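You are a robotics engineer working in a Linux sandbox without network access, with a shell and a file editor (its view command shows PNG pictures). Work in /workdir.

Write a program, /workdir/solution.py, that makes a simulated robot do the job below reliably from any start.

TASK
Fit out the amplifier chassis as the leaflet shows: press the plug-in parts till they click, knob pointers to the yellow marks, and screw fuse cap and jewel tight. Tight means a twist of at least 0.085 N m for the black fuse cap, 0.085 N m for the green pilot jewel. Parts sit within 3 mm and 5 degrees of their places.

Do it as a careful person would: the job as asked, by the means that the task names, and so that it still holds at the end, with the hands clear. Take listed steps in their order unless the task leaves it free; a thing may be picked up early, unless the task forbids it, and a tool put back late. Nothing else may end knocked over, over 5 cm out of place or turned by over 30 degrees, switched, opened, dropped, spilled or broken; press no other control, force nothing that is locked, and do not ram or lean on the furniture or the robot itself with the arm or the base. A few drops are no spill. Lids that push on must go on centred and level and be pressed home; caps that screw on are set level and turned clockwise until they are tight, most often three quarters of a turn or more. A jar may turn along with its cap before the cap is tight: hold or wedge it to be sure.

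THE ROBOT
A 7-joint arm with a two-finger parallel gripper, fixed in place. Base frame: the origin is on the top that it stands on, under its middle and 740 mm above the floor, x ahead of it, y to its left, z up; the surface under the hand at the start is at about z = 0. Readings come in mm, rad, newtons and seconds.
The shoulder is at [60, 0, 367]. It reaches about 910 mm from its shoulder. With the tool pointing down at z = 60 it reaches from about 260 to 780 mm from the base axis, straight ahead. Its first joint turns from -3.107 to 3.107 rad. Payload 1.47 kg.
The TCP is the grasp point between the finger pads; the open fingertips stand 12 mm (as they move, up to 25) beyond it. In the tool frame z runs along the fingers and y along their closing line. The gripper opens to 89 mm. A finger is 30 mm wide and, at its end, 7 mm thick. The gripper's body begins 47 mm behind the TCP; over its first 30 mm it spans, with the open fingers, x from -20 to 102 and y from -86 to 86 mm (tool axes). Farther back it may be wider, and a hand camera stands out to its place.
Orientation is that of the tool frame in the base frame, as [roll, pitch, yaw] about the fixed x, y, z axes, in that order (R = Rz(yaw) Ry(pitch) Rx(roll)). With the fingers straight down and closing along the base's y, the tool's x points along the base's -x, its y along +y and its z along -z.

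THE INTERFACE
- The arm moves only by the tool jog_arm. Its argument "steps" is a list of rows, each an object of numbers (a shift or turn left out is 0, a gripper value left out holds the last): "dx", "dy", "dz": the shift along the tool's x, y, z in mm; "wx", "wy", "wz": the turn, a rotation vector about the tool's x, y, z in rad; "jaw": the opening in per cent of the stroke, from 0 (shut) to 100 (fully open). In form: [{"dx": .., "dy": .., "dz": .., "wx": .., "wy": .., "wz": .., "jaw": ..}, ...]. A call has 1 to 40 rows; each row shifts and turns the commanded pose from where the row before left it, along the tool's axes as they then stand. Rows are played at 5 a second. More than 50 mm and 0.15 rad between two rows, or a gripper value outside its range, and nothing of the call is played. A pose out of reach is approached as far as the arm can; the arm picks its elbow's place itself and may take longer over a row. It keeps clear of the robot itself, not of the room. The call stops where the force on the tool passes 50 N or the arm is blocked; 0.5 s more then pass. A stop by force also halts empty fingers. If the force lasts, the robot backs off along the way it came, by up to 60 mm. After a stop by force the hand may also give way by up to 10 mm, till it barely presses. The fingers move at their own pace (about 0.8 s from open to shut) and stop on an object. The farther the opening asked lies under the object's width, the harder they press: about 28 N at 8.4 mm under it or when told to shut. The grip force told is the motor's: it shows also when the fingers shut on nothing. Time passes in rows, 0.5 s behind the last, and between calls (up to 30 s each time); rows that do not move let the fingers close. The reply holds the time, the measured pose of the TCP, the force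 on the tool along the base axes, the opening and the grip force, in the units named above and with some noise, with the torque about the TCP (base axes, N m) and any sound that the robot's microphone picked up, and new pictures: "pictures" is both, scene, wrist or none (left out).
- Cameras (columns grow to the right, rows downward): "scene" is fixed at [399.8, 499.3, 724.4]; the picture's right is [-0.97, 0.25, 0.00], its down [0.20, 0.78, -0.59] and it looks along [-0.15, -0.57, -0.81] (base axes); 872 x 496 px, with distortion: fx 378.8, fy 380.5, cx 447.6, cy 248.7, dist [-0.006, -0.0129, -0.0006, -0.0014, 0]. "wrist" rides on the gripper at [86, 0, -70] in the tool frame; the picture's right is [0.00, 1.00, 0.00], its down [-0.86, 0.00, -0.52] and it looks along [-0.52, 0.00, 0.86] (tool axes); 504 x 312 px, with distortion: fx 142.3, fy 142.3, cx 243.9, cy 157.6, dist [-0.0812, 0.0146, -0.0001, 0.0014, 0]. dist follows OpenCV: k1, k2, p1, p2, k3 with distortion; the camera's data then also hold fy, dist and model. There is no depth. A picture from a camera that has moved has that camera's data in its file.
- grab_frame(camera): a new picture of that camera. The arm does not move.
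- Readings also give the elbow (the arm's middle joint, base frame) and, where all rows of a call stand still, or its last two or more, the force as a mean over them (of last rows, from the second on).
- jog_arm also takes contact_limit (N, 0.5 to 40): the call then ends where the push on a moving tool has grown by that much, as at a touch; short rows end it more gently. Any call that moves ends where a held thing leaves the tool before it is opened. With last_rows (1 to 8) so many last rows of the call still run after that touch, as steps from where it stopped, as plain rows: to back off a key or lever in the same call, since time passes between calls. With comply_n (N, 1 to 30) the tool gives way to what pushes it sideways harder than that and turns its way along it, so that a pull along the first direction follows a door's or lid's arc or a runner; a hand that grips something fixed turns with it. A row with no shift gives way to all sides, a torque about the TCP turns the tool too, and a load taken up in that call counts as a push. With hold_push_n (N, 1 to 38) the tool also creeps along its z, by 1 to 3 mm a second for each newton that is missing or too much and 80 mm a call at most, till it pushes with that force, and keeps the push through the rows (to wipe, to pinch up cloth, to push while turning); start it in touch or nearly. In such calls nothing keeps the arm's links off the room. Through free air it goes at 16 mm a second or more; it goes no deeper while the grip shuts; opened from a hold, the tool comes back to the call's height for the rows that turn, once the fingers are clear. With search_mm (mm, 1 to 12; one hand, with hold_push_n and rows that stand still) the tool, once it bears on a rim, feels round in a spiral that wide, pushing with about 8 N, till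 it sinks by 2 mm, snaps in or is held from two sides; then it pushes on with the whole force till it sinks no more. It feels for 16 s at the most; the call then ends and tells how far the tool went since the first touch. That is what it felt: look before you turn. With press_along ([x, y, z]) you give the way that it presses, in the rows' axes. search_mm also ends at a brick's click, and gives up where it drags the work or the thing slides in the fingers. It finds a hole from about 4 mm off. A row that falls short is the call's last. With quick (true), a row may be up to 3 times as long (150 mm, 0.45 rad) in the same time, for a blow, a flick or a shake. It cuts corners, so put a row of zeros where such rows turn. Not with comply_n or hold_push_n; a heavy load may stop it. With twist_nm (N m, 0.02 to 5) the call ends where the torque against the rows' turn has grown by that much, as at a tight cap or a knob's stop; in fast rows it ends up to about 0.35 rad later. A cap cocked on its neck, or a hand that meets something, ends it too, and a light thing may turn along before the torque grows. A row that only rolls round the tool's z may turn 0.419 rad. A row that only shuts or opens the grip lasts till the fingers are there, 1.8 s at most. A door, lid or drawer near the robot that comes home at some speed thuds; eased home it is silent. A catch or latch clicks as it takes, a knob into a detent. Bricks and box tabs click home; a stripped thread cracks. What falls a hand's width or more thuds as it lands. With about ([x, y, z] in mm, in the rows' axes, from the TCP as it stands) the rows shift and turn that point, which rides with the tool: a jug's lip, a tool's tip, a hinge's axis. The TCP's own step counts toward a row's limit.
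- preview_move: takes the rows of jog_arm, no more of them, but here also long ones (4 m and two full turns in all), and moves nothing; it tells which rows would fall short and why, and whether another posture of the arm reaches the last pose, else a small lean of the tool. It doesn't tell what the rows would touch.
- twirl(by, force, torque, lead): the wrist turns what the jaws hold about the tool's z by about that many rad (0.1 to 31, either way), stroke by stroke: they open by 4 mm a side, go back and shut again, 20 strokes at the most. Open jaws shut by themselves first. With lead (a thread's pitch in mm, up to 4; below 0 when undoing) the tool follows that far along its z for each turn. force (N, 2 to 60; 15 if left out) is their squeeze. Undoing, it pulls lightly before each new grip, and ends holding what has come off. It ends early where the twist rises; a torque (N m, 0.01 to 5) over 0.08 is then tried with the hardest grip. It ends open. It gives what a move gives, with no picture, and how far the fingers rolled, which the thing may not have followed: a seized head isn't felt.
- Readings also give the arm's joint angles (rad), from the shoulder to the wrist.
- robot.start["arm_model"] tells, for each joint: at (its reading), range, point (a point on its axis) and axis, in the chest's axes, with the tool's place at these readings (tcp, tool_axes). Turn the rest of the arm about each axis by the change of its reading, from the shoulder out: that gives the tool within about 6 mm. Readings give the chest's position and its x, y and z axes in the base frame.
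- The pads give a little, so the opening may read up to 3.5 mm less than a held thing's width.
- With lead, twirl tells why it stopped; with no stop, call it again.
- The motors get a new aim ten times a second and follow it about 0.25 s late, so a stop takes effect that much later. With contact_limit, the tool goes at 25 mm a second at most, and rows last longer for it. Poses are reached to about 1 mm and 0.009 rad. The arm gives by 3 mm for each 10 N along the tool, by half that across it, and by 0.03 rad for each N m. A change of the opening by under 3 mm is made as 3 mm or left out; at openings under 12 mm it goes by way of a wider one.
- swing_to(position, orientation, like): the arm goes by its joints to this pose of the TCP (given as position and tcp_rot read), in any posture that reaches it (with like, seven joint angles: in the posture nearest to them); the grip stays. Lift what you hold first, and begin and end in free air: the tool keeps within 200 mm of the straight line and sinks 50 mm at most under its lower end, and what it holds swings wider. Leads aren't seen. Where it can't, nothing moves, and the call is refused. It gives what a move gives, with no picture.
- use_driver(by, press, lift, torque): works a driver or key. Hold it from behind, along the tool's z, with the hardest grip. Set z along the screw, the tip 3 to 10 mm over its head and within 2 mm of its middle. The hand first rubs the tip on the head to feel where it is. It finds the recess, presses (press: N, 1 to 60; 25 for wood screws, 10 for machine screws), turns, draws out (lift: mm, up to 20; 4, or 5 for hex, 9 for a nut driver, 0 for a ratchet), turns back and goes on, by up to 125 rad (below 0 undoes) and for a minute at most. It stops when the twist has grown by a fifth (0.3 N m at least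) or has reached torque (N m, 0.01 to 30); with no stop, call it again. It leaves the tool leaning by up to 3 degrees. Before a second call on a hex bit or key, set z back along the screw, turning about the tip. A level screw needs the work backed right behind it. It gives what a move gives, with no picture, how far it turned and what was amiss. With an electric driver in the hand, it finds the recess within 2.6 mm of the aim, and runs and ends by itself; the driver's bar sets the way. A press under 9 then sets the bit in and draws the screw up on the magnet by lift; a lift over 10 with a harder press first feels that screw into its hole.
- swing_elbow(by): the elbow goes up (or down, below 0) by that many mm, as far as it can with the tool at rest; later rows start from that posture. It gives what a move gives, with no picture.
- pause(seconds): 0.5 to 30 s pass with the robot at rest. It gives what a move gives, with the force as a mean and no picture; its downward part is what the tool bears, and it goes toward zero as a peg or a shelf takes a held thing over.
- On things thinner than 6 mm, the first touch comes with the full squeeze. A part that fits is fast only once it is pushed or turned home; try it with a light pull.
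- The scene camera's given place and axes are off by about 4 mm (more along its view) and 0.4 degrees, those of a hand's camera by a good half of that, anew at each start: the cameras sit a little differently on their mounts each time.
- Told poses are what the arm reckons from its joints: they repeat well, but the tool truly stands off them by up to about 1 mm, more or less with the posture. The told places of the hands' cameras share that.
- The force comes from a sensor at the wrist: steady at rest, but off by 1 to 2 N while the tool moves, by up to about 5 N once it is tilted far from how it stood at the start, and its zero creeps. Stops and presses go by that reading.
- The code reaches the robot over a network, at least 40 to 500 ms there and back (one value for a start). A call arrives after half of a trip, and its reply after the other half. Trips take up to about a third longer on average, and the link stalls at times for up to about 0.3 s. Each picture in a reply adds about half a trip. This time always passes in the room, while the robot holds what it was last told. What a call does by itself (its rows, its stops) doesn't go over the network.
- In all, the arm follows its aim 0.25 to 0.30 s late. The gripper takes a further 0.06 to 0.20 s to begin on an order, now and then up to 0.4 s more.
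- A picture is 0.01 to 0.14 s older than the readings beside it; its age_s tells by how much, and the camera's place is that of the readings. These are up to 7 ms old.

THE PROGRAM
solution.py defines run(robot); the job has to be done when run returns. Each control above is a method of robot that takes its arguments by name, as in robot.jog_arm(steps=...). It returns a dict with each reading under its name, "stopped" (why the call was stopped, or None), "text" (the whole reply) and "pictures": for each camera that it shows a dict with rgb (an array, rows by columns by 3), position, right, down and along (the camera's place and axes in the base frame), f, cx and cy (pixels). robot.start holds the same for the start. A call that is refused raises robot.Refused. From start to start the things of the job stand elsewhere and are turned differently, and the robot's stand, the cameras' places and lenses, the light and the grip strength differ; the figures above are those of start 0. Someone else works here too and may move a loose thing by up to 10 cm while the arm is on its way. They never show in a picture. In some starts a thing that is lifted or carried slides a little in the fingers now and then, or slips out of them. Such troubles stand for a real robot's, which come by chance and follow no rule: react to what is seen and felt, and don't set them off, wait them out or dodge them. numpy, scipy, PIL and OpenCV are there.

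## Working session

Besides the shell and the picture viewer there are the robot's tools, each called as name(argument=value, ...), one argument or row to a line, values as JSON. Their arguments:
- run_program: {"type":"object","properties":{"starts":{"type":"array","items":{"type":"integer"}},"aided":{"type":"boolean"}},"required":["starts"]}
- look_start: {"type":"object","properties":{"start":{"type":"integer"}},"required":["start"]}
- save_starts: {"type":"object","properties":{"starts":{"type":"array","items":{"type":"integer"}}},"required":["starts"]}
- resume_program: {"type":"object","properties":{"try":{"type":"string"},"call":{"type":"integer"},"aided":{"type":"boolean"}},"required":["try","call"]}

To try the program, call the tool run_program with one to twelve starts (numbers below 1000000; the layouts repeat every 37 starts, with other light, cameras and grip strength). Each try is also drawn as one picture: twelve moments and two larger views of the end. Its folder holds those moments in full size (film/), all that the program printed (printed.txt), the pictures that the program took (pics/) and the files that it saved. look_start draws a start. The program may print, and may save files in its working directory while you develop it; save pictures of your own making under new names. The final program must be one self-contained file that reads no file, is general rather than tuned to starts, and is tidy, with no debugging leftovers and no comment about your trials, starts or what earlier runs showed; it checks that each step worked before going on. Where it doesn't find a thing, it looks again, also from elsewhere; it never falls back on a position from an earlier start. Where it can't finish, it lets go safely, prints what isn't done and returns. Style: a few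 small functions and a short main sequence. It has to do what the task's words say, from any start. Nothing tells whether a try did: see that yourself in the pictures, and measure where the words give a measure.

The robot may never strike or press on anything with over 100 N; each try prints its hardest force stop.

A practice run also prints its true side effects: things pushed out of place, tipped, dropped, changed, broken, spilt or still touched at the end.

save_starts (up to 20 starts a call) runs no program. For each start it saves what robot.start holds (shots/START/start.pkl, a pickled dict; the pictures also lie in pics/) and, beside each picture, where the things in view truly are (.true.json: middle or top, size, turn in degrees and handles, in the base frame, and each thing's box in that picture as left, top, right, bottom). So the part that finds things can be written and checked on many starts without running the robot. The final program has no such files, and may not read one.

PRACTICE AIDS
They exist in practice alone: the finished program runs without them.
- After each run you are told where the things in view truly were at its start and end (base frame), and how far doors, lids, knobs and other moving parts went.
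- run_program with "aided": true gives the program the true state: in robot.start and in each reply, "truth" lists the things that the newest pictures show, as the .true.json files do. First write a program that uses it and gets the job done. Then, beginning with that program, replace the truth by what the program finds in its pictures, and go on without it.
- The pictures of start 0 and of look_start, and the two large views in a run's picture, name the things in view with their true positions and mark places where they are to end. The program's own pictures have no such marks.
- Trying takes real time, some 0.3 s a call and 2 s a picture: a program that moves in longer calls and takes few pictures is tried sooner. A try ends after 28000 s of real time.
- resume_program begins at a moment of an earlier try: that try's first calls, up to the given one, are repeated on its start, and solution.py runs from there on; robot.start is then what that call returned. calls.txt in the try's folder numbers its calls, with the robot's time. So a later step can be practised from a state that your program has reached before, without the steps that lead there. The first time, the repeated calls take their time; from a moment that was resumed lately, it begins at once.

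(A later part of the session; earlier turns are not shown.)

run_program(
  starts=[233,234,236,237,238,239,240,241,242,243,244,245],
)

```text
start 233: the program ran to its end; ended at 3117 s after 1596 calls; force stops 0; side effects: none; picture: runs/049_start233/film.png
truly, at the start (base frame, mm): amplifier chassis middle [270.0, 230.0, 51.0], turned -90.0 degrees; blue filter capacitor middle [336.0, -48.0, 49.0], turned 167.0 degrees; blue filter capacitor middle [354.0, -236.0, 31.0], turned -14.0 degrees; white cartridge fuse middle [197.0, -23.0, 21.0], turned -90.0 degrees; black-based output valve middle [382.0, -23.0, 53.0], turned -90.0 degrees; black-based output valve middle [382.0, -80.0, 53.0], turned -90.0 degrees; brown-based rectifier valve middle [257.0, -238.0, 18.0], turned -164.0 degrees; preamp valve middle [431.0, 575.0, 11.0], turned -97.0 degrees; screening can middle [419.0, 671.0, 14.0], turned 61.0 degrees; preamp valve middle [318.0, 540.0, 41.0], turned -90.0 degrees; screening can middle [392.0, 462.0, 32.0], turned 76.0 degrees; preamp valve middle [318.0, 483.0, 41.0], turned -90.0 degrees; screening can middle [405.0, 403.0, 14.0], turned -31.0 degrees; cream pointer knob middle [257.0, 597.0, 28.0], turned -55.0 degrees; cream pointer knob middle [256.0, 457.0, 28.0], turned -80.0 degrees; cream pointer knob middle [153.0, 514.0, 12.0], turned 86.0 degrees
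truly, at the end (base frame, mm): amplifier chassis middle [270.0, 230.0, 51.0], turned -90.0 degrees; blue filter capacitor middle [265.0, 208.0, 83.0], turned -130.0 degrees; blue filter capacitor middle [265.0, 142.0, 83.0], turned -71.0 degrees; black-based output valve middle [334.0, 233.0, 100.0], turned -41.0 degrees; black-based output valve middle [334.0, 298.0, 100.0], turned -26.0 degrees; brown-based rectifier valve middle [334.0, 166.0, 103.0], turned -82.0 degrees; screening can middle [267.0, 330.0, 84.0], turned -51.0 degrees; screening can middle [267.0, 385.0, 84.0], turned 17.0 degrees; screening can middle [267.0, 275.0, 84.0], turned -28.0 degrees; cream pointer knob middle [200.0, 275.0, 65.0], turned -90.0 degrees; cream pointer knob middle [200.0, 330.0, 65.0], turned -91.0 degrees; cream pointer knob middle [200.0, 220.0, 65.0], turned -92.0 degrees; cream pointer knob middle [200.0, 385.0, 65.0], turned -90.0 degrees; red link plug middle [258.0, 78.0, 66.0], turned -26.0 degrees; black fuse cap middle [198.0, 78.0, 75.0], turned -154.0 degrees; green pilot jewel middle [200.0, 145.0, 72.0], turned 162.0 degrees
Trouble with the preamp valve: the preamp valve has moved.
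The chassis is fitted out.

start 234: the program ran to its end; ended at 4454 s after 2477 calls; force stops 0; side effects: none; picture: runs/049_start234/film.png
truly, at the start (base frame, mm): amplifier chassis middle [272.0, 167.0, 51.0], turned -87.0 degrees; blue filter capacitor middle [333.0, -95.0, 49.0], turned 162.0 degrees; blue filter capacitor middle [311.0, -267.0, 15.0], turned 2.0 degrees; white cartridge fuse middle [197.0, -73.0, 21.0], turned -90.0 degrees; black-based output valve middle [382.0, -73.0, 53.0], turned -90.0 degrees; black-based output valve middle [382.0, -130.0, 53.0], turned -90.0 degrees; brown-based rectifier valve middle [382.0, -187.0, 56.0], turned -90.0 degrees; preamp valve middle [465.0, 476.0, 11.0], turned -116.0 degrees; screening can middle [396.0, 621.0, 14.0], turned 37.0 degrees; preamp valve middle [318.0, 490.0, 41.0], turned -90.0 degrees; screening can middle [388.0, 460.0, 32.0], turned -138.0 degrees; preamp valve middle [318.0, 433.0, 41.0], turned -90.0 degrees; screening can middle [398.0, 366.0, 14.0], turned 86.0 degrees; cream pointer knob middle [257.0, 547.0, 28.0], turned -55.0 degrees; cream pointer knob middle [250.0, 417.0, 28.0], turned 115.0 degrees; cream pointer knob middle [152.0, 625.0, 10.0], turned -49.0 degrees
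truly, at the end (base frame, mm): amplifier chassis middle [272.0, 167.0, 51.0], turned -87.0 degrees; blue filter capacitor middle [268.0, 145.0, 83.0], turned 47.0 degrees; blue filter capacitor middle [270.0, 80.0, 83.0], turned -74.0 degrees; black-based output valve middle [333.0, 238.0, 100.0], turned 0.0 degrees; black-based output valve middle [335.0, 173.0, 100.0], turned -56.0 degrees; brown-based rectifier valve middle [339.0, 106.0, 103.0], turned -41.0 degrees; screening can middle [264.0, 267.0, 84.0], turned -11.0 degrees; screening can middle [262.0, 322.0, 84.0], turned -26.0 degrees; screening can middle [267.0, 212.0, 84.0], turned 164.0 degrees; cream pointer knob middle [200.0, 209.0, 65.0], turned -89.0 degrees; cream pointer knob middle [197.0, 264.0, 65.0], turned -85.0 degrees; cream pointer knob middle [-95.0, 340.0, 12.0], turned -158.0 degrees; cream pointer knob middle [195.0, 319.0, 65.0], turned -88.0 degrees; red link plug middle [267.0, 15.0, 66.0], turned -56.0 degrees; black fuse cap middle [207.0, 12.0, 75.0], turned 82.0 degrees; green pilot jewel middle [206.0, 79.0, 72.0], turned 149.0 degrees
Trouble with the capacitor: the arm stopped in row 3: the held thing left the tool; the commanded pose is now the measured one.
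Trouble with the knob: the arm the held thing left the tool; the commanded pose is now the measured one.
Trouble with the knob: no knob is to be seen.
Trouble with the knob: no knob is to be seen.
Trouble with the knob: no knob is to be seen.
Trouble with the knob: no knob is to be seen.
Trouble with the knob: no knob is to be seen.
Trouble with the knob: no knob is to be seen.
Trouble with the knob: no knob is to be seen.
Trouble with the knob: no knob is to be seen.
Trouble with the knob: no knob is to be seen.
Not done: knob

start 236: the program ran to its end; ended at 3399 s after 1516 calls; force stops 0; side effects: none; picture: runs/049_start236/film.png
truly, at the start (base frame, mm): amplifier chassis middle [354.0, -28.0, 51.0], turned -135.0 degrees; blue filter capacitor middle [227.0, -230.0, 49.0], turned -129.0 degrees; blue filter capacitor middle [20.0, -349.0, 31.0], turned 66.0 degrees; white cartridge fuse middle [123.0, -156.0, 21.0], turned -135.0 degrees; black-based output valve middle [254.0, -286.0, 53.0], turned -135.0 degrees; black-based output valve middle [214.0, -327.0, 53.0], turned -135.0 degrees; brown-based rectifier valve middle [81.0, -437.0, 18.0], turned -36.0 degrees; preamp valve middle [699.0, 209.0, 10.0], turned 46.0 degrees; screening can middle [719.0, 74.0, 14.0], turned -32.0 degrees; preamp valve middle [607.0, 157.0, 41.0], turned -135.0 degrees; screening can middle [615.0, 65.0, 32.0], turned 74.0 degrees; screening can middle [595.0, 25.0, 14.0], turned 43.0 degrees; cream pointer knob middle [604.0, 240.0, 28.0], turned -100.0 degrees; cream pointer knob middle [492.0, 185.0, 28.0], turned 30.0 degrees; cream pointer knob middle [477.0, 295.0, 10.0], turned -166.0 degrees; cream pointer knob middle [443.0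, 233.0, 10.0], turned 150.0 degrees
truly, at the end (base frame, mm): amplifier chassis middle [354.0, -28.0, 51.0], turned -135.0 degrees; blue filter capacitor middle [334.0, -40.0, 83.0], turned -19.0 degrees; blue filter capacitor middle [289.0, -85.0, 83.0], turned -96.0 degrees; black-based output valve middle [447.0, -25.0, 100.0], turned -85.0 degrees; black-based output valve middle [401.0, -71.0, 100.0], turned -104.0 degrees; brown-based rectifier valve middle [354.0, -119.0, 103.0], turned -92.0 degrees; screening can middle [422.0, 45.0, 84.0], turned -150.0 degrees; screening can middle [461.0, 84.0, 84.0], turned 29.0 degrees; screening can middle [383.0, 6.0, 84.0], turned -99.0 degrees; cream pointer knob middle [336.0, 53.0, 65.0], turned -133.0 degrees; cream pointer knob middle [375.0, 92.0, 65.0], turned -133.0 degrees; cream pointer knob middle [414.0, 131.0, 65.0], turned -134.0 degrees; cream pointer knob middle [297.0, 14.0, 65.0], turned -136.0 degrees; red link plug middle [238.0, -127.0, 66.0], turned -84.0 degrees; black fuse cap middle [195.0, -85.0, 75.0], turned 104.0 degrees; green pilot jewel middle [244.0, -39.0, 72.0], turned -59.0 degrees
The chassis is fitted out.

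start 237: the program ran to its end; ended at 3034 s after 1597 calls; force stops 0; side effects: none; picture: runs/049_start237/film.png
truly, at the start (base frame, mm): amplifier chassis middle [270.0, 180.0, 51.0], turned -90.0 degrees; blue filter capacitor middle [308.0, -30.0, 45.0], turned -53.0 degrees; blue filter capacitor middle [284.0, -147.0, 49.0], turned 20.0 degrees; white cartridge fuse middle [197.0, -73.0, 21.0], turned -90.0 degrees; black-based output valve middle [382.0, -73.0, 53.0], turned -90.0 degrees; black-based output valve middle [382.0, -130.0, 53.0], turned -90.0 degrees; brown-based rectifier valve middle [415.0, -288.0, 18.0], turned -29.0 degrees; preamp valve middle [444.0, 517.0, 11.0], turned 160.0 degrees; screening can middle [335.0, 674.0, 14.0], turned 133.0 degrees; preamp valve middle [320.0, 490.0, 41.0], turned -86.0 degrees; screening can middle [384.0, 494.0, 50.0], turned -86.0 degrees; preamp valve middle [324.0, 434.0, 41.0], turned -86.0 degrees; screening can middle [369.0, 412.0, 32.0], turned 67.0 degrees; cream pointer knob middle [256.0, 544.0, 28.0], turned -51.0 degrees; cream pointer knob middle [253.0, 437.0, 28.0], turned -167.0 degrees; cream pointer knob middle [111.0, 524.0, 10.0], turned 14.0 degrees
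truly, at the end (base frame, mm): amplifier chassis middle [270.0, 180.0, 51.0], turned -90.0 degrees; blue filter capacitor middle [265.0, 93.0, 83.0], turned 172.0 degrees; blue filter capacitor middle [264.0, 158.0, 83.0], turned 84.0 degrees; black-based output valve middle [334.0, 183.0, 100.0], turned -41.0 degrees; black-based output valve middle [334.0, 248.0, 100.0], turned 4.0 degrees; brown-based rectifier valve middle [334.0, 116.0, 103.0], turned -116.0 degrees; screening can middle [267.0, 280.0, 84.0], turned -131.0 degrees; screening can middle [267.0, 335.0, 84.0], turned -70.0 degrees; screening can middle [267.0, 225.0, 84.0], turned -32.0 degrees; cream pointer knob middle [200.0, 335.0, 65.0], turned -89.0 degrees; cream pointer knob middle [200.0, 280.0, 65.0], turned -89.0 degrees; cream pointer knob middle [200.0, 170.0, 65.0], turned -90.0 degrees; cream pointer knob middle [200.0, 225.0, 65.0], turned -91.0 degrees; red link plug middle [258.0, 28.0, 66.0], turned -55.0 degrees; black fuse cap middle [198.0, 28.0, 75.0], turned 116.0 degrees; green pilot jewel middle [200.0, 95.0, 72.0], turned 10.0 degrees
Trouble with the fuse cap: the fuse cap has moved.
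The chassis is fitted out.

start 238: the program ran to its end; ended at 2974 s after 1554 calls; force stops 0; side effects: none; picture: runs/049_start238/film.png
truly, at the start (base frame, mm): amplifier chassis middle [270.0, 180.0, 51.0], turned -90.0 degrees; blue filter capacitor middle [306.0, -30.0, 45.0], turned 27.0 degrees; blue filter capacitor middle [343.0, -261.0, 31.0], turned -41.0 degrees; white cartridge fuse middle [197.0, -73.0, 21.0], turned -90.0 degrees; black-based output valve middle [382.0, -73.0, 53.0], turned -90.0 degrees; black-based output valve middle [382.0, -130.0, 53.0], turned -90.0 degrees; brown-based rectifier valve middle [420.0, -274.0, 18.0], turned -78.0 degrees; preamp valve middle [319.0, 602.0, 11.0], turned 147.0 degrees; screening can middle [485.0, 533.0, 14.0], turned -162.0 degrees; preamp valve middle [318.0, 490.0, 41.0], turned -90.0 degrees; screening can middle [363.0, 497.0, 32.0], turned 123.0 degrees; preamp valve middle [341.0, 386.0, 11.0], turned 164.0 degrees; screening can middle [408.0, 383.0, 24.0], turned -53.0 degrees; cream pointer knob middle [257.0, 547.0, 28.0], turned -55.0 degrees; cream pointer knob middle [257.0, 433.0, 28.0], turned -110.0 degrees; cream pointer knob middle [151.0, 509.0, 10.0], turned -156.0 degrees
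truly, at the end (base frame, mm): amplifier chassis middle [270.0, 180.0, 51.0], turned -90.0 degrees; blue filter capacitor middle [264.0, 93.0, 83.0], turned -150.0 degrees; blue filter capacitor middle [264.0, 158.0, 83.0], turned -82.0 degrees; black-based output valve middle [334.0, 183.0, 100.0], turned -41.0 degrees; black-based output valve middle [334.0, 248.0, 100.0], turned -41.0 degrees; brown-based rectifier valve middle [334.0, 116.0, 103.0], turned -65.0 degrees; screening can middle [267.0, 280.0, 84.0], turned 90.0 degrees; screening can middle [267.0, 335.0, 84.0], turned -81.0 degrees; screening can middle [267.0, 225.0, 84.0], turned -98.0 degrees; cream pointer knob middle [200.0, 170.0, 65.0], turned -89.0 degrees; cream pointer knob middle [200.0, 335.0, 65.0], turned -90.0 degrees; cream pointer knob middle [200.0, 225.0, 65.0], turned -92.0 degrees; cream pointer knob middle [200.0, 280.0, 65.0], turned -89.0 degrees; red link plug middle [258.0, 28.0, 66.0], turned -56.0 degrees; black fuse cap middle [198.0, 28.0, 75.0], turned 3.0 degrees; green pilot jewel middle [200.0, 95.0, 72.0], turned 25.0 degrees
The chassis is fitted out.

start 239: the program ran to its end; ended at 3640 s after 1814 calls; force stops 1, the hardest at 50 N; side effects: none; picture: runs/049_start239/film.png
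truly, at the start (base frame, mm): amplifier chassis middle [270.0, 180.0, 51.0], turned -90.0 degrees; blue filter capacitor middle [406.0, -17.0, 31.0], turned 89.0 degrees; blue filter capacitor middle [409.0, -180.0, 49.0], turned -132.0 degrees; black-based output valve middle [382.0, -73.0, 53.0], turned -90.0 degrees; black-based output valve middle [382.0, -130.0, 53.0], turned -90.0 degrees; brown-based rectifier valve middle [260.0, -289.0, 18.0], turned 91.0 degrees; preamp valve middle [318.0, 547.0, 41.0], turned -90.0 degrees; screening can middle [334.0, 620.0, 14.0], turned 106.0 degrees; preamp valve middle [318.0, 490.0, 41.0], turned -90.0 degrees; screening can middle [396.0, 494.0, 32.0], turned 124.0 degrees; preamp valve middle [318.0, 386.0, 10.0], turned -111.0 degrees; screening can middle [372.0, 432.0, 32.0], turned 104.0 degrees; cream pointer knob middle [257.0, 547.0, 28.0], turned -55.0 degrees; cream pointer knob middle [257.0, 433.0, 28.0], turned -110.0 degrees; cream pointer knob middle [170.0, 509.0, 28.0], turned 35.0 degrees; cream pointer knob middle [129.0, 450.0, 10.0], turned -20.0 degrees
truly, at the end (base frame, mm): amplifier chassis middle [270.0, 180.0, 51.0], turned -90.0 degrees; blue filter capacitor middle [265.0, 158.0, 83.0], turned 168.0 degrees; blue filter capacitor middle [265.0, 93.0, 83.0], turned 172.0 degrees; black-based output valve middle [334.0, 248.0, 100.0], turned 49.0 degrees; black-based output valve middle [334.0, 183.0, 100.0], turned -41.0 degrees; brown-based rectifier valve middle [334.0, 116.0, 103.0], turned -95.0 degrees; screening can middle [267.0, 335.0, 84.0], turned 35.0 degrees; screening can middle [267.0, 225.0, 84.0], turned -39.0 degrees; screening can middle [267.0, 280.0,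 84.0], turned -58.0 degrees; cream pointer knob middle [200.0, 225.0, 65.0], turned -91.0 degrees; cream pointer knob middle [200.0, 280.0, 65.0], turned -88.0 degrees; cream pointer knob middle [200.0, 335.0, 65.0], turned -89.0 degrees; cream pointer knob middle [200.0, 170.0, 65.0], turned -89.0 degrees; red link plug middle [258.0, 28.0, 66.0], turned -72.0 degrees; black fuse cap middle [198.0, 28.0, 75.0], turned 73.0 degrees; green pilot jewel middle [200.0, 95.0, 72.0], turned -6.0 degrees
The chassis is fitted out.

start 240: the program ran to its end; ended at 3726 s after 1929 calls; force stops 1, the hardest at 50 N; side effects: none; picture: runs/049_start240/film.png
truly, at the start (base frame, mm): amplifier chassis middle [259.0, 79.0, 51.0], turned -93.0 degrees; blue filter capacitor middle [329.0, -193.0, 49.0], turned 42.0 degrees; blue filter capacitor middle [355.0, -365.0, 31.0], turned 130.0 degrees; white cartridge fuse middle [197.0, -173.0, 21.0], turned -90.0 degrees; black-based output valve middle [382.0, -173.0, 53.0], turned -90.0 degrees; black-based output valve middle [382.0, -230.0, 53.0], turned -90.0 degrees; brown-based rectifier valve middle [253.0, -381.0, 18.0], turned -170.0 degrees; preamp valve middle [441.0, 489.0, 11.0], turned 111.0 degrees; screening can middle [382.0, 503.0, 14.0], turned 99.0 degrees; preamp valve middle [318.0, 390.0, 41.0], turned -90.0 degrees; screening can middle [400.0, 390.0, 32.0], turned 116.0 degrees; preamp valve middle [318.0, 333.0, 41.0], turned -90.0 degrees; screening can middle [384.0, 324.0, 32.0], turned 14.0 degrees; cream pointer knob middle [257.0, 447.0, 28.0], turned -55.0 degrees; cream pointer knob middle [185.0, 293.0, 12.0], turned -24.0 degrees; cream pointer knob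 middle [117.0, 369.0, 10.0], turned -139.0 degrees
truly, at the end (base frame, mm): amplifier chassis middle [259.0, 79.0, 51.0], turned -92.0 degrees; blue filter capacitor middle [252.0, 57.0, 83.0], turned -15.0 degrees; blue filter capacitor middle [249.0, -8.0, 83.0], turned 74.0 degrees; black-based output valve middle [326.0, 144.0, 100.0], turned -26.0 degrees; black-based output valve middle [323.0, 79.0, 100.0], turned -41.0 degrees; brown-based rectifier valve middle [320.0, 12.0, 103.0], turned -3.0 degrees; screening can middle [258.0, 124.0, 84.0], turned 134.0 degrees; screening can middle [262.0, 234.0, 84.0], turned -27.0 degrees; screening can middle [260.0, 179.0, 84.0], turned -70.0 degrees; cream pointer knob middle [196.0, 236.0, 65.0], turned -93.0 degrees; cream pointer knob middle [188.0, 72.0, 65.0], turned -90.0 degrees; cream pointer knob middle [193.0, 181.0, 65.0], turned -93.0 degrees; cream pointer knob middle [191.0, 127.0, 65.0], turned -92.0 degrees; red link plug middle [240.0, -73.0, 66.0], turned -70.0 degrees; black fuse cap middle [180.0, -70.0, 75.0], turned 150.0 degrees; green pilot jewel middle [185.0, -3.0, 72.0], turned 90.0 degrees
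Trouble with the knob: the hand can't get at the knob.
The chassis is fitted out.

start 241: the program ran to its end; ended at 2817 s after 1500 calls; force stops 0; side effects: none; picture: runs/049_start241/film.png
truly, at the start (base frame, mm): amplifier chassis middle [318.0, 68.0, 51.0], turned -91.0 degrees; blue filter capacitor middle [318.0, -173.0, 49.0], turned -90.0 degrees; blue filter capacitor middle [331.0, -369.0, 31.0], turned -180.0 degrees; black-based output valve middle [382.0, -173.0, 53.0], turned -90.0 degrees; black-based output valve middle [382.0, -230.0, 53.0], turned -90.0 degrees; brown-based rectifier valve middle [267.0, -385.0, 18.0], turned -70.0 degrees; preamp valve middle [458.0, 446.0, 11.0], turned -26.0 degrees; screening can middle [406.0, 570.0, 14.0], turned -138.0 degrees; preamp valve middle [318.0, 396.0, 41.0], turned -78.0 degrees; screening can middle [380.0, 409.0, 50.0], turned -78.0 degrees; preamp valve middle [318.0, 291.0, 11.0], turned 4.0 degrees; screening can middle [392.0, 353.0, 50.0], turned -78.0 degrees; cream pointer knob middle [246.0, 439.0, 28.0], turned -43.0 degrees; cream pointer knob middle [289.0, 348.0, 28.0], turned -8.0 degrees; cream pointer knob middle [163.0, 449.0, 28.0], turned 59.0 degrees; cream pointer knob middle [140.0, 383.0, 10.0], turned 153.0 degrees
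truly, at the end (base frame, mm): amplifier chassis middle [318.0, 68.0, 51.0], turned -91.0 degrees; blue filter capacitor middle [312.0, 45.0, 83.0], turned 95.0 degrees; blue filter capacitor middle [311.0, -19.0, 83.0], turned 6.0 degrees; black-based output valve middle [382.0, 69.0, 100.0], turned -59.0 degrees; black-based output valve middle [383.0, 134.0, 100.0], turned 4.0 degrees; brown-based rectifier valve middle [380.0, 2.0, 103.0], turned -97.0 degrees; screening can middle [316.0, 113.0, 84.0], turned -44.0 degrees; screening can middle [317.0, 168.0, 84.0], turned -119.0 degrees; screening can middle [319.0, 223.0, 84.0], turned -84.0 degrees; cream pointer knob middle [248.0, 60.0, 65.0], turned -92.0 degrees; cream pointer knob middle [249.0, 114.0, 65.0], turned -93.0 degrees; cream pointer knob middle [252.0, 224.0, 65.0], turned -93.0 degrees; cream pointer knob middle [250.0, 169.0, 65.0], turned -92.0 degrees; red link plug middle [302.0, -84.0, 66.0], turned -71.0 degrees; black fuse cap middle [242.0, -82.0, 75.0], turned -88.0 degrees; green pilot jewel middle [246.0, -15.0, 72.0], turned 173.0 degrees
Trouble with the preamp valve: the preamp valve has moved.
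The chassis is fitted out.

start 242: the program ran to its end; ended at 3232 s after 1537 calls; force stops 0; side effects: none; picture: runs/049_start242/film.png
truly, at the start (base frame, mm): amplifier chassis middle [323.0, 123.0, 51.0], turned -87.0 degrees; blue filter capacitor middle [317.0, -152.0, 49.0], turned -124.0 degrees; blue filter capacitor middle [271.0, -305.0, 31.0], turned -113.0 degrees; black-based output valve middle [382.0, -123.0, 53.0], turned -90.0 degrees; black-based output valve middle [382.0, -180.0, 53.0], turned -90.0 degrees; brown-based rectifier valve middle [407.0, -324.0, 18.0], turned -77.0 degrees; preamp valve middle [335.0, 560.0, 11.0], turned -120.0 degrees; screening can middle [438.0, 550.0, 14.0], turned -57.0 degrees; preamp valve middle [318.0, 440.0, 41.0], turned -90.0 degrees; screening can middle [382.0, 440.0, 50.0], turned -90.0 degrees; preamp valve middle [318.0, 383.0, 41.0], turned -90.0 degrees; screening can middle [415.0, 336.0, 14.0], turned -94.0 degrees; cream pointer knob middle [257.0, 497.0, 28.0], turned -55.0 degrees; cream pointer knob middle [263.0, 403.0, 28.0], turned 119.0 degrees; cream pointer knob middle [133.0, 416.0, 10.0], turned 115.0 degrees; cream pointer knob middle [117.0, 501.0, 10.0], turned 66.0 degrees
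truly, at the end (base frame, mm): amplifier chassis middle [323.0, 123.0, 51.0], turned -88.0 degrees; blue filter capacitor middle [321.0, 36.0, 83.0], turned -178.0 degrees; blue filter capacitor middle [319.0, 101.0, 83.0], turned -64.0 degrees; black-based output valve middle [387.0, 129.0, 100.0], turned -11.0 degrees; black-based output valve middle [384.0, 194.0, 100.0], turned -41.0 degrees; brown-based rectifier valve middle [390.0, 62.0, 103.0], turned -96.0 degrees; screening can middle [316.0, 223.0, 84.0], turned -103.0 degrees; screening can middle [313.0, 278.0, 84.0], turned -116.0 degrees; screening can middle [318.0, 168.0, 84.0], turned 75.0 degrees; cream pointer knob middle [251.0, 165.0, 65.0], turned -85.0 degrees; cream pointer knob middle [253.0, 110.0, 65.0], turned -89.0 degrees; cream pointer knob middle [249.0, 220.0, 65.0], turned -87.0 degrees; cream pointer knob middle [246.0, 275.0, 65.0], turned -87.0 degrees; red link plug middle [318.0, -29.0, 66.0], turned -85.0 degrees; black fuse cap middle [258.0, -32.0, 75.0], turned -31.0 degrees; green pilot jewel middle [257.0, 35.0, 72.0], turned -34.0 degrees
Trouble with the capacitor: the arm stopped in row 7: the held thing left the tool; the commanded pose is now the measured one.
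Trouble with the preamp valve: the preamp valve has moved.
The chassis is fitted out.

start 243: the program ran to its end; ended at 2939 s after 1511 calls; force stops 0; side effects: none; picture: runs/049_start243/film.png
truly, at the start (base frame, mm): amplifier chassis middle [276.0, 214.0, 51.0], turned -88.0 degrees; blue filter capacitor middle [331.0, -69.0, 49.0], turned 86.0 degrees; blue filter capacitor middle [394.0, -193.0, 31.0], turned -6.0 degrees; white cartridge fuse middle [197.0, -23.0, 21.0], turned -90.0 degrees; black-based output valve middle [382.0, -23.0, 53.0], turned -90.0 degrees; black-based output valve middle [382.0, -80.0, 53.0], turned -90.0 degrees; brown-based rectifier valve middle [296.0, -251.0, 18.0], turned -90.0 degrees; screening can middle [513.0, 630.0, 14.0], turned -170.0 degrees; preamp valve middle [318.0, 540.0, 41.0], turned -90.0 degrees; screening can middle [382.0, 540.0, 50.0], turned -90.0 degrees; preamp valve middle [318.0, 483.0, 41.0], turned -90.0 degrees; screening can middle [430.0, 416.0, 14.0], turned -68.0 degrees; cream pointer knob middle [257.0, 597.0, 28.0], turned -55.0 degrees; cream pointer knob middle [185.0, 459.0, 28.0], turned -146.0 degrees; cream pointer knob middle [119.0, 524.0, 12.0], turned -10.0 degrees; cream pointer knob middle [164.0, 645.0, 10.0], turned -152.0 degrees
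truly, at the end (base frame, mm): amplifier chassis middle [277.0, 214.0, 51.0], turned -88.0 degrees; blue filter capacitor middle [272.0, 192.0, 83.0], turned 151.0 degrees; blue filter capacitor middle [273.0, 127.0, 83.0], turned -60.0 degrees; black-based output valve middle [340.0, 219.0, 100.0], turned -26.0 degrees; black-based output valve middle [339.0, 284.0, 100.0], turned -12.0 degrees; brown-based rectifier valve middle [342.0, 152.0, 103.0], turned -62.0 degrees; screening can middle [272.0, 259.0, 84.0], turned 5.0 degrees; screening can middle [269.0, 369.0, 84.0], turned -90.0 degrees; screening can middle [271.0, 314.0, 84.0], turned 175.0 degrees; cream pointer knob middle [204.0, 312.0, 65.0], turned -87.0 degrees; cream pointer knob middle [202.0, 367.0, 65.0], turned -86.0 degrees; cream pointer knob middle [207.0, 202.0, 65.0], turned -87.0 degrees; cream pointer knob middle [205.0, 257.0, 65.0], turned -87.0 degrees; red link plug middle [269.0, 62.0, 66.0], turned -101.0 degrees; black fuse cap middle [209.0, 60.0, 75.0], turned 105.0 degrees; green pilot jewel middle [209.0, 127.0, 72.0], turned 142.0 degrees
The chassis is fitted out.

start 244: the program ran to its end; ended at 3000 s after 1589 calls; force stops 0; side effects: none; picture: runs/049_start244/film.png
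truly, at the start (base frame, mm): amplifier chassis middle [264.0, 226.0, 51.0], turned -89.0 degrees; blue filter capacitor middle [345.0, -25.0, 49.0], turned -54.0 degrees; blue filter capacitor middle [396.0, -228.0, 31.0], turned 73.0 degrees; black-based output valve middle [408.0, 36.0, 16.0], turned -158.0 degrees; black-based output valve middle [382.0, -80.0, 53.0], turned -90.0 degrees; brown-based rectifier valve middle [304.0, -241.0, 18.0], turned -143.0 degrees; preamp valve middle [452.0, 580.0, 11.0], turned -15.0 degrees; screening can middle [443.0, 661.0, 14.0], turned 159.0 degrees; preamp valve middle [347.0, 434.0, 29.0], turned -93.0 degrees; screening can middle [345.0, 533.0, 32.0], turned 143.0 degrees; preamp valve middle [318.0, 483.0, 41.0], turned -90.0 degrees; screening can middle [411.0, 371.0, 14.0], turned 88.0 degrees; cream pointer knob middle [257.0, 597.0, 28.0], turned -55.0 degrees; cream pointer knob middle [257.0, 483.0, 28.0], turned -110.0 degrees; cream pointer knob middle [145.0, 625.0, 10.0], turned -89.0 degrees; cream pointer knob middle [103.0, 476.0, 10.0], turned -28.0 degrees
truly, at the end (base frame, mm): amplifier chassis middle [264.0, 226.0, 51.0], turned -89.0 degrees; blue filter capacitor middle [259.0, 204.0, 83.0], turned 11.0 degrees; blue filter capacitor middle [260.0, 139.0, 83.0], turned 33.0 degrees; black-based output valve middle [328.0, 230.0, 100.0], turned -23.0 degrees; black-based output valve middle [327.0, 295.0, 100.0], turned 95.0 degrees; brown-based rectifier valve middle [329.0, 163.0, 103.0], turned -26.0 degrees; screening can middle [259.0, 381.0, 84.0], turned 64.0 degrees; screening can middle [260.0, 326.0, 84.0], turned 92.0 degrees; screening can middle [260.0, 271.0, 84.0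], turned 3.0 degrees; cream pointer knob middle [194.0, 215.0, 65.0], turned -90.0 degrees; cream pointer knob middle [193.0, 325.0, 65.0], turned -86.0 degrees; cream pointer knob middle [193.0, 270.0, 65.0], turned -88.0 degrees; cream pointer knob middle [192.0, 380.0, 65.0], turned -89.0 degrees; red link plug middle [254.0, 74.0, 66.0], turned -116.0 degrees; black fuse cap middle [194.0, 73.0, 75.0], turned 168.0 degrees; green pilot jewel middle [195.0, 140.0, 72.0], turned 133.0 degrees
The chassis is fitted out.

start 245: the program ran to its end; ended at 3369 s after 1717 calls; force stops 1, the hardest at 50 N; side effects: none; picture: runs/049_start245/film.png
truly, at the start (base frame, mm): amplifier chassis middle [270.0, 180.0, 51.0], turned -90.0 degrees; blue filter capacitor middle [333.0, -77.0, 49.0], turned -93.0 degrees; blue filter capacitor middle [347.0, -176.0, 49.0], turned -85.0 degrees; white cartridge fuse middle [197.0, -73.0, 21.0], turned -90.0 degrees; black-based output valve middle [408.0, -23.0, 16.0], turned -173.0 degrees; black-based output valve middle [382.0, -130.0, 53.0], turned -90.0 degrees; brown-based rectifier valve middle [260.0, -306.0, 18.0], turned -67.0 degrees; preamp valve middle [402.0, 598.0, 11.0], turned 135.0 degrees; screening can middle [451.0, 525.0, 14.0], turned 164.0 degrees; preamp valve middle [335.0, 386.0, 11.0], turned 72.0 degrees; screening can middle [382.0, 490.0, 50.0], turned -90.0 degrees; preamp valve middle [318.0, 433.0, 41.0], turned -90.0 degrees; screening can middle [382.0, 433.0, 50.0], turned -90.0 degrees; cream pointer knob middle [257.0, 547.0, 28.0], turned -55.0 degrees; cream pointer knob middle [257.0, 433.0, 28.0], turned -110.0 degrees; cream pointer knob middle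 [172.0, 526.0, 28.0], turned 171.0 degrees
truly, at the end (base frame, mm): amplifier chassis middle [270.0, 180.0, 51.0], turned -90.0 degrees; blue filter capacitor middle [266.0, 157.0, 83.0], turned -26.0 degrees; blue filter capacitor middle [265.0, 93.0, 83.0], turned -21.0 degrees; black-based output valve middle [334.0, 183.0, 100.0], turned -74.0 degrees; black-based output valve middle [334.0, 248.0, 100.0], turned -26.0 degrees; brown-based rectifier valve middle [335.0, 116.0, 103.0], turned -96.0 degrees; screening can middle [267.0, 225.0, 84.0], turned -99.0 degrees; screening can middle [267.0, 335.0, 84.0], turned -14.0 degrees; screening can middle [267.0, 280.0, 84.0], turned -164.0 degrees; cream pointer knob middle [200.0, 225.0, 65.0], turned -89.0 degrees; cream pointer knob middle [200.0, 280.0, 65.0], turned -91.0 degrees; cream pointer knob middle [200.0, 335.0, 65.0], turned -89.0 degrees; cream pointer knob middle [200.0, 170.0, 65.0], turned -91.0 degrees; red link plug middle [259.0, 28.0, 66.0], turned -71.0 degrees; black fuse cap middle [199.0, 28.0, 75.0], turned 38.0 degrees; green pilot jewel middle [201.0, 95.0, 72.0], turned -2.0 degrees
Trouble with the knob: the knob has moved.
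The chassis is fitted out.
```

View /workdir/runs/049_start234/film.png

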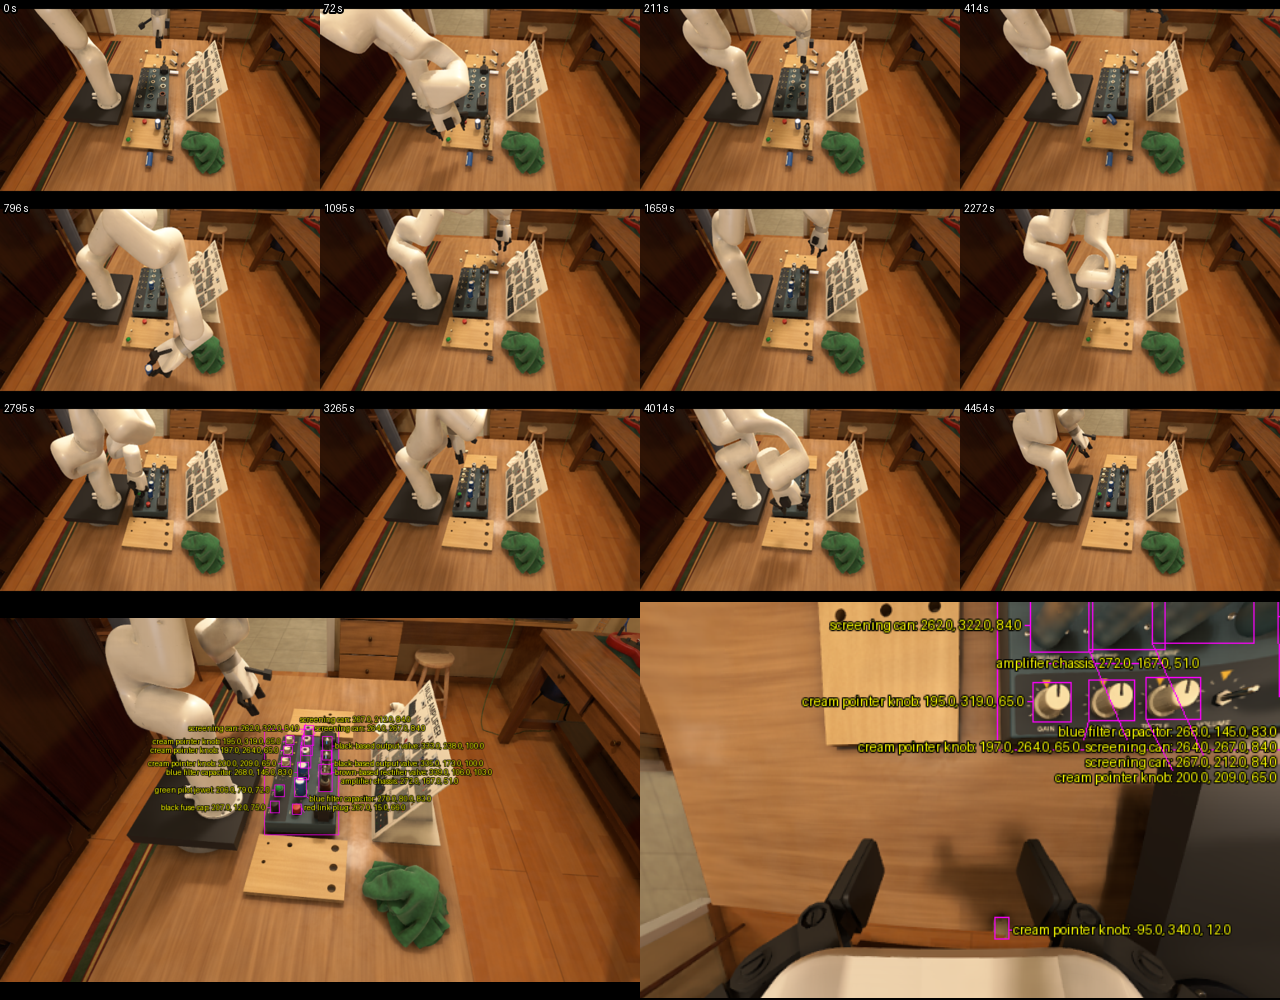

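```bash
cd /workdir; ls runs/049_start234 runs/049_start234/film; ls runs/049_start234/pics | tail -3; cat pp.py; head -5 runs/049_start239/calls.txt; grep -n -i -E "stop|force" runs/049_start239/calls.txt | head; cat runs/049_start234/pics/$(ls runs/049_start234/pics | grep json | head -1) | head -c 600
```

```text
runs/049_start234:
calls.txt
film
film.png
pics
printed.txt
solution.py

runs/049_start234/film:
00_0s.png
01_72s.png
02_211s.png
03_414s.png
04_796s.png
05_1095s.png
06_1659s.png
07_2272s.png
08_2795s.png
09_3265s.png
10_4014s.png
11_4454s.png
984_wrist.png
994_wrist.json
994_wrist.png
# pp.py run t0 t1 : sheet of the wrist pictures between two robot times, plus the calls
import sys,glob,json,cv2,numpy as np
d='runs/'+sys.argv[1].replace('_','_start'); t0,t1=map(float,sys.argv[2:4])
C=[l.split() for l in open(d+'/calls.txt')]; G=[c for c in C if c[3]=='grab_frame']
P=sorted(glob.glob(d+'/pics/*_wrist.png'),key=lambda f:int(f.split('/')[-1].split('_')[0]))[1:]
print(len(G),len(P))
print(' '.join(f"{c[0]}:{c[3][0]}{float(c[1]):.0f}" for c in C if t0<=float(c[1])<=t1))
ims=[]
for c,f in zip(G,P):
    if t0<=float(c[1])<=t1:
        im=cv2.imread(f); cv2.putText(im,f'{c[0]} {c[1]}s',(4,300),0,.7,(0,255,255),2); ims.append(im); print(c[0],c[1],json.load(open(f[:-3]+'json'))['position'])
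n=int(sys.argv[4]) if len(sys.argv)>4 else 3
ims+=[0*ims[0]]*(-len(ims)%n)
cv2.imwrite('v/a.png',np.vstack([np.hstack(ims[i:i+n]) for i in range(0,len(ims),n)]))
1 1.0 s jog_arm
2 2.4 s swing_to
3 2.6 s grab_frame
4 5.5 s swing_to
5 7.7 s swing_to
{"position": [400.0, -499.2, 724.5], "right": [0.9968, 0.0801, 0.0], "down": [0.0615, -0.7651, -0.641], "along": [-0.0513, 0.6389, -0.7675], "f": 408.4, "cx": 447.6, "cy": 248.7, "fy": 410.3, "dist": [-0.006, -0.0129, -0.0006, -0.0014, 0], "model": "radial", "age_s": 0.065}
```

```bash
cd /workdir && python3 - <<'EOF'
import cv2,glob,numpy as np
F=[f'runs/049_start{s}/film/00_0s.png' for s in (233,236,237,238,239,240,241,242,243,244,245)]+['runs/048_start262/film/00_0s.png']
ims=[cv2.resize(cv2.imread(f),(560,318),interpolation=cv2.INTER_AREA) for f in F]
cv2.imwrite('v/a.png',np.vstack([np.hstack(ims[i:i+3]) for i in range(0,12,3)]))
EOF
cat cfg_pin.py; grep -n grab_frame runs/049_start234/calls.txt | awk '{print $1,$2}' | sed -n '150,260p' | tr '\n' ';' | cut -c1-1500
```

```text
_MINUTES=22
ATTEMPTS=7
def _setup(job):
    by=lambda k:[s for s in job.seats if s.kind is k][_S%len([s for s in job.seats if s.kind is k])]
    plan=[[(LINK_PLUG,16),(PREAMP_VALVE,4),(BULB,4)],[(LINK_PLUG,16),(OUTPUT_VALVE,4),(RECTIFIER_VALVE,4)]][_S%2]
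    fit=job.fit; arm=job.arm; rng=np.random.default_rng(_S)
    def cycle(seat,off):
        job.failures=0; job.recover()
        stroke=job.come_to_turn(seat,0.1); hold=job.way_out[0]
        job.grip(seat,stroke); p,R=arm.p,arm.R
        if arm.line(arm.p+UP*28,step=1.3,contact_limit=40)['stopped']: _say('!! stuck'); job.let_go(); job.come_away(); return
        part=seat.part; job.unseat(seat); job.taken,arm.load=(part,*job.way_out),hold.load()
        p=p-0.5*UP+off*heading(rng.uniform(0,7)); arm.go(p+24*UP,R); arm.tare(); arm.clicked=False
        _say('CYCLE',seat.kind.name,f'{off:.1f}')
        ent=job.enter(p,R,seat.play,True)
        if ent: job.bear_down(seat.push,arm.p,R)
        _say('~RESULT',int(arm.clicked),int(ent),f'{arm.p[2]-p[2]:.1f}')
        if not ent: job.reject('failed')
        job.let_go(); job.seated(seat,arm.clicked); job.come_away()
        if not seat.clicked: job.press(seat)
    def many(s):
        if s is not job.seats[0]: return True
        for kind,n in plan:
            seat=by(kind)
            if kind in (FUSE_CAP,JEWEL):
                try: job.failures=0; job.recover(); job.fetch(seat); job.insert(seat)
                except Trouble: pass
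            elif not fit(seat): continue
            for i in range(n):
                try: cycle(seat,[0.8,1.5,2.2,3.0][i%4]) if i<n else job.pull(seat,40)
                except Trouble as t:
                    if not fit(seat): break
        return True
    job.fit=many
1559:1559 3067.2;1566:1566 3079.0;1575:1575 3094.2;1585:1585 3115.1;1588:1588 3119.5;1593:1593 3128.6;1595:1595 3130.0;1600:1600 3135.2;1602:1602 3136.7;1624:1624 3176.7;1627:1627 3180.7;1631:1631 3188.4;1644:1644 3209.9;1654:1654 3232.7;1657:1657 3237.1;1662:1662 3245.3;1664:1664 3246.8;1669:1669 3252.6;1671:1671 3254.1;1676:1676 3259.5;1678:1678 3261.0;1697:1697 3298.8;1700:1700 3303.6;1704:1704 3316.0;1721:1721 3343.0;1728:1728 3354.4;1735:1735 3365.8;1738:1738 3369.5;1742:1742 3375.0;1745:1745 3378.0;1747:1747 3380.4;1750:1750 3384.4;1752:1752 3386.2;1754:1754 3388.5;1762:1762 3402.6;1764:1764 3405.3;1766:1766 3407.7;1768:1768 3410.2;1771:1771 3414.1;1774:1774 3418.5;1778:1778 3426.0;1784:1784 3436.3;1791:1791 3447.7;1794:1794 3451.5;1801:1801 3464.3;1806:1806 3472.7;1809:1809 3475.9;1811:1811 3478.5;1813:1813 3480.7;1817:1817 3486.5;1825:1825 3498.6;1827:1827 3501.3;1829:1829 3503.1;1831:1831 3505.7;1833:1833 3508.2;1836:1836 3512.4;1840:1840 3519.4;1846:1846 3529.2;1850:1850 3535.7;1853:1853 3539.5;1858:1858 3547.7;1862:1862 3552.8;1864:1864 3555.5;1867:1867 3559.6;1869:1869 3562.1;1872:1872 3566.0;1877:1877 3572.9;1883:1883 3582.7;1886:1886 3586.6;1888:1888 3589.2;1890:1890 3592.0;1893:1893 3596.3;1897:1897 3602.5;1903:1903 3613.4;1907:1907 3619.9;1910:1910 3623.8;1916:1916 3634.9;1920:1920 3642.2;1922:1922 3644.2;1925:1925 3648.0;1927:1927 3649.8;1930:1930 3653.1;1936:1936 3662.4;1942:1942 3671.8;1944:1944 3673.7;1946:1946 3675.4;1948:1948 3677.2;1951:1951 3681.8;1955
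```

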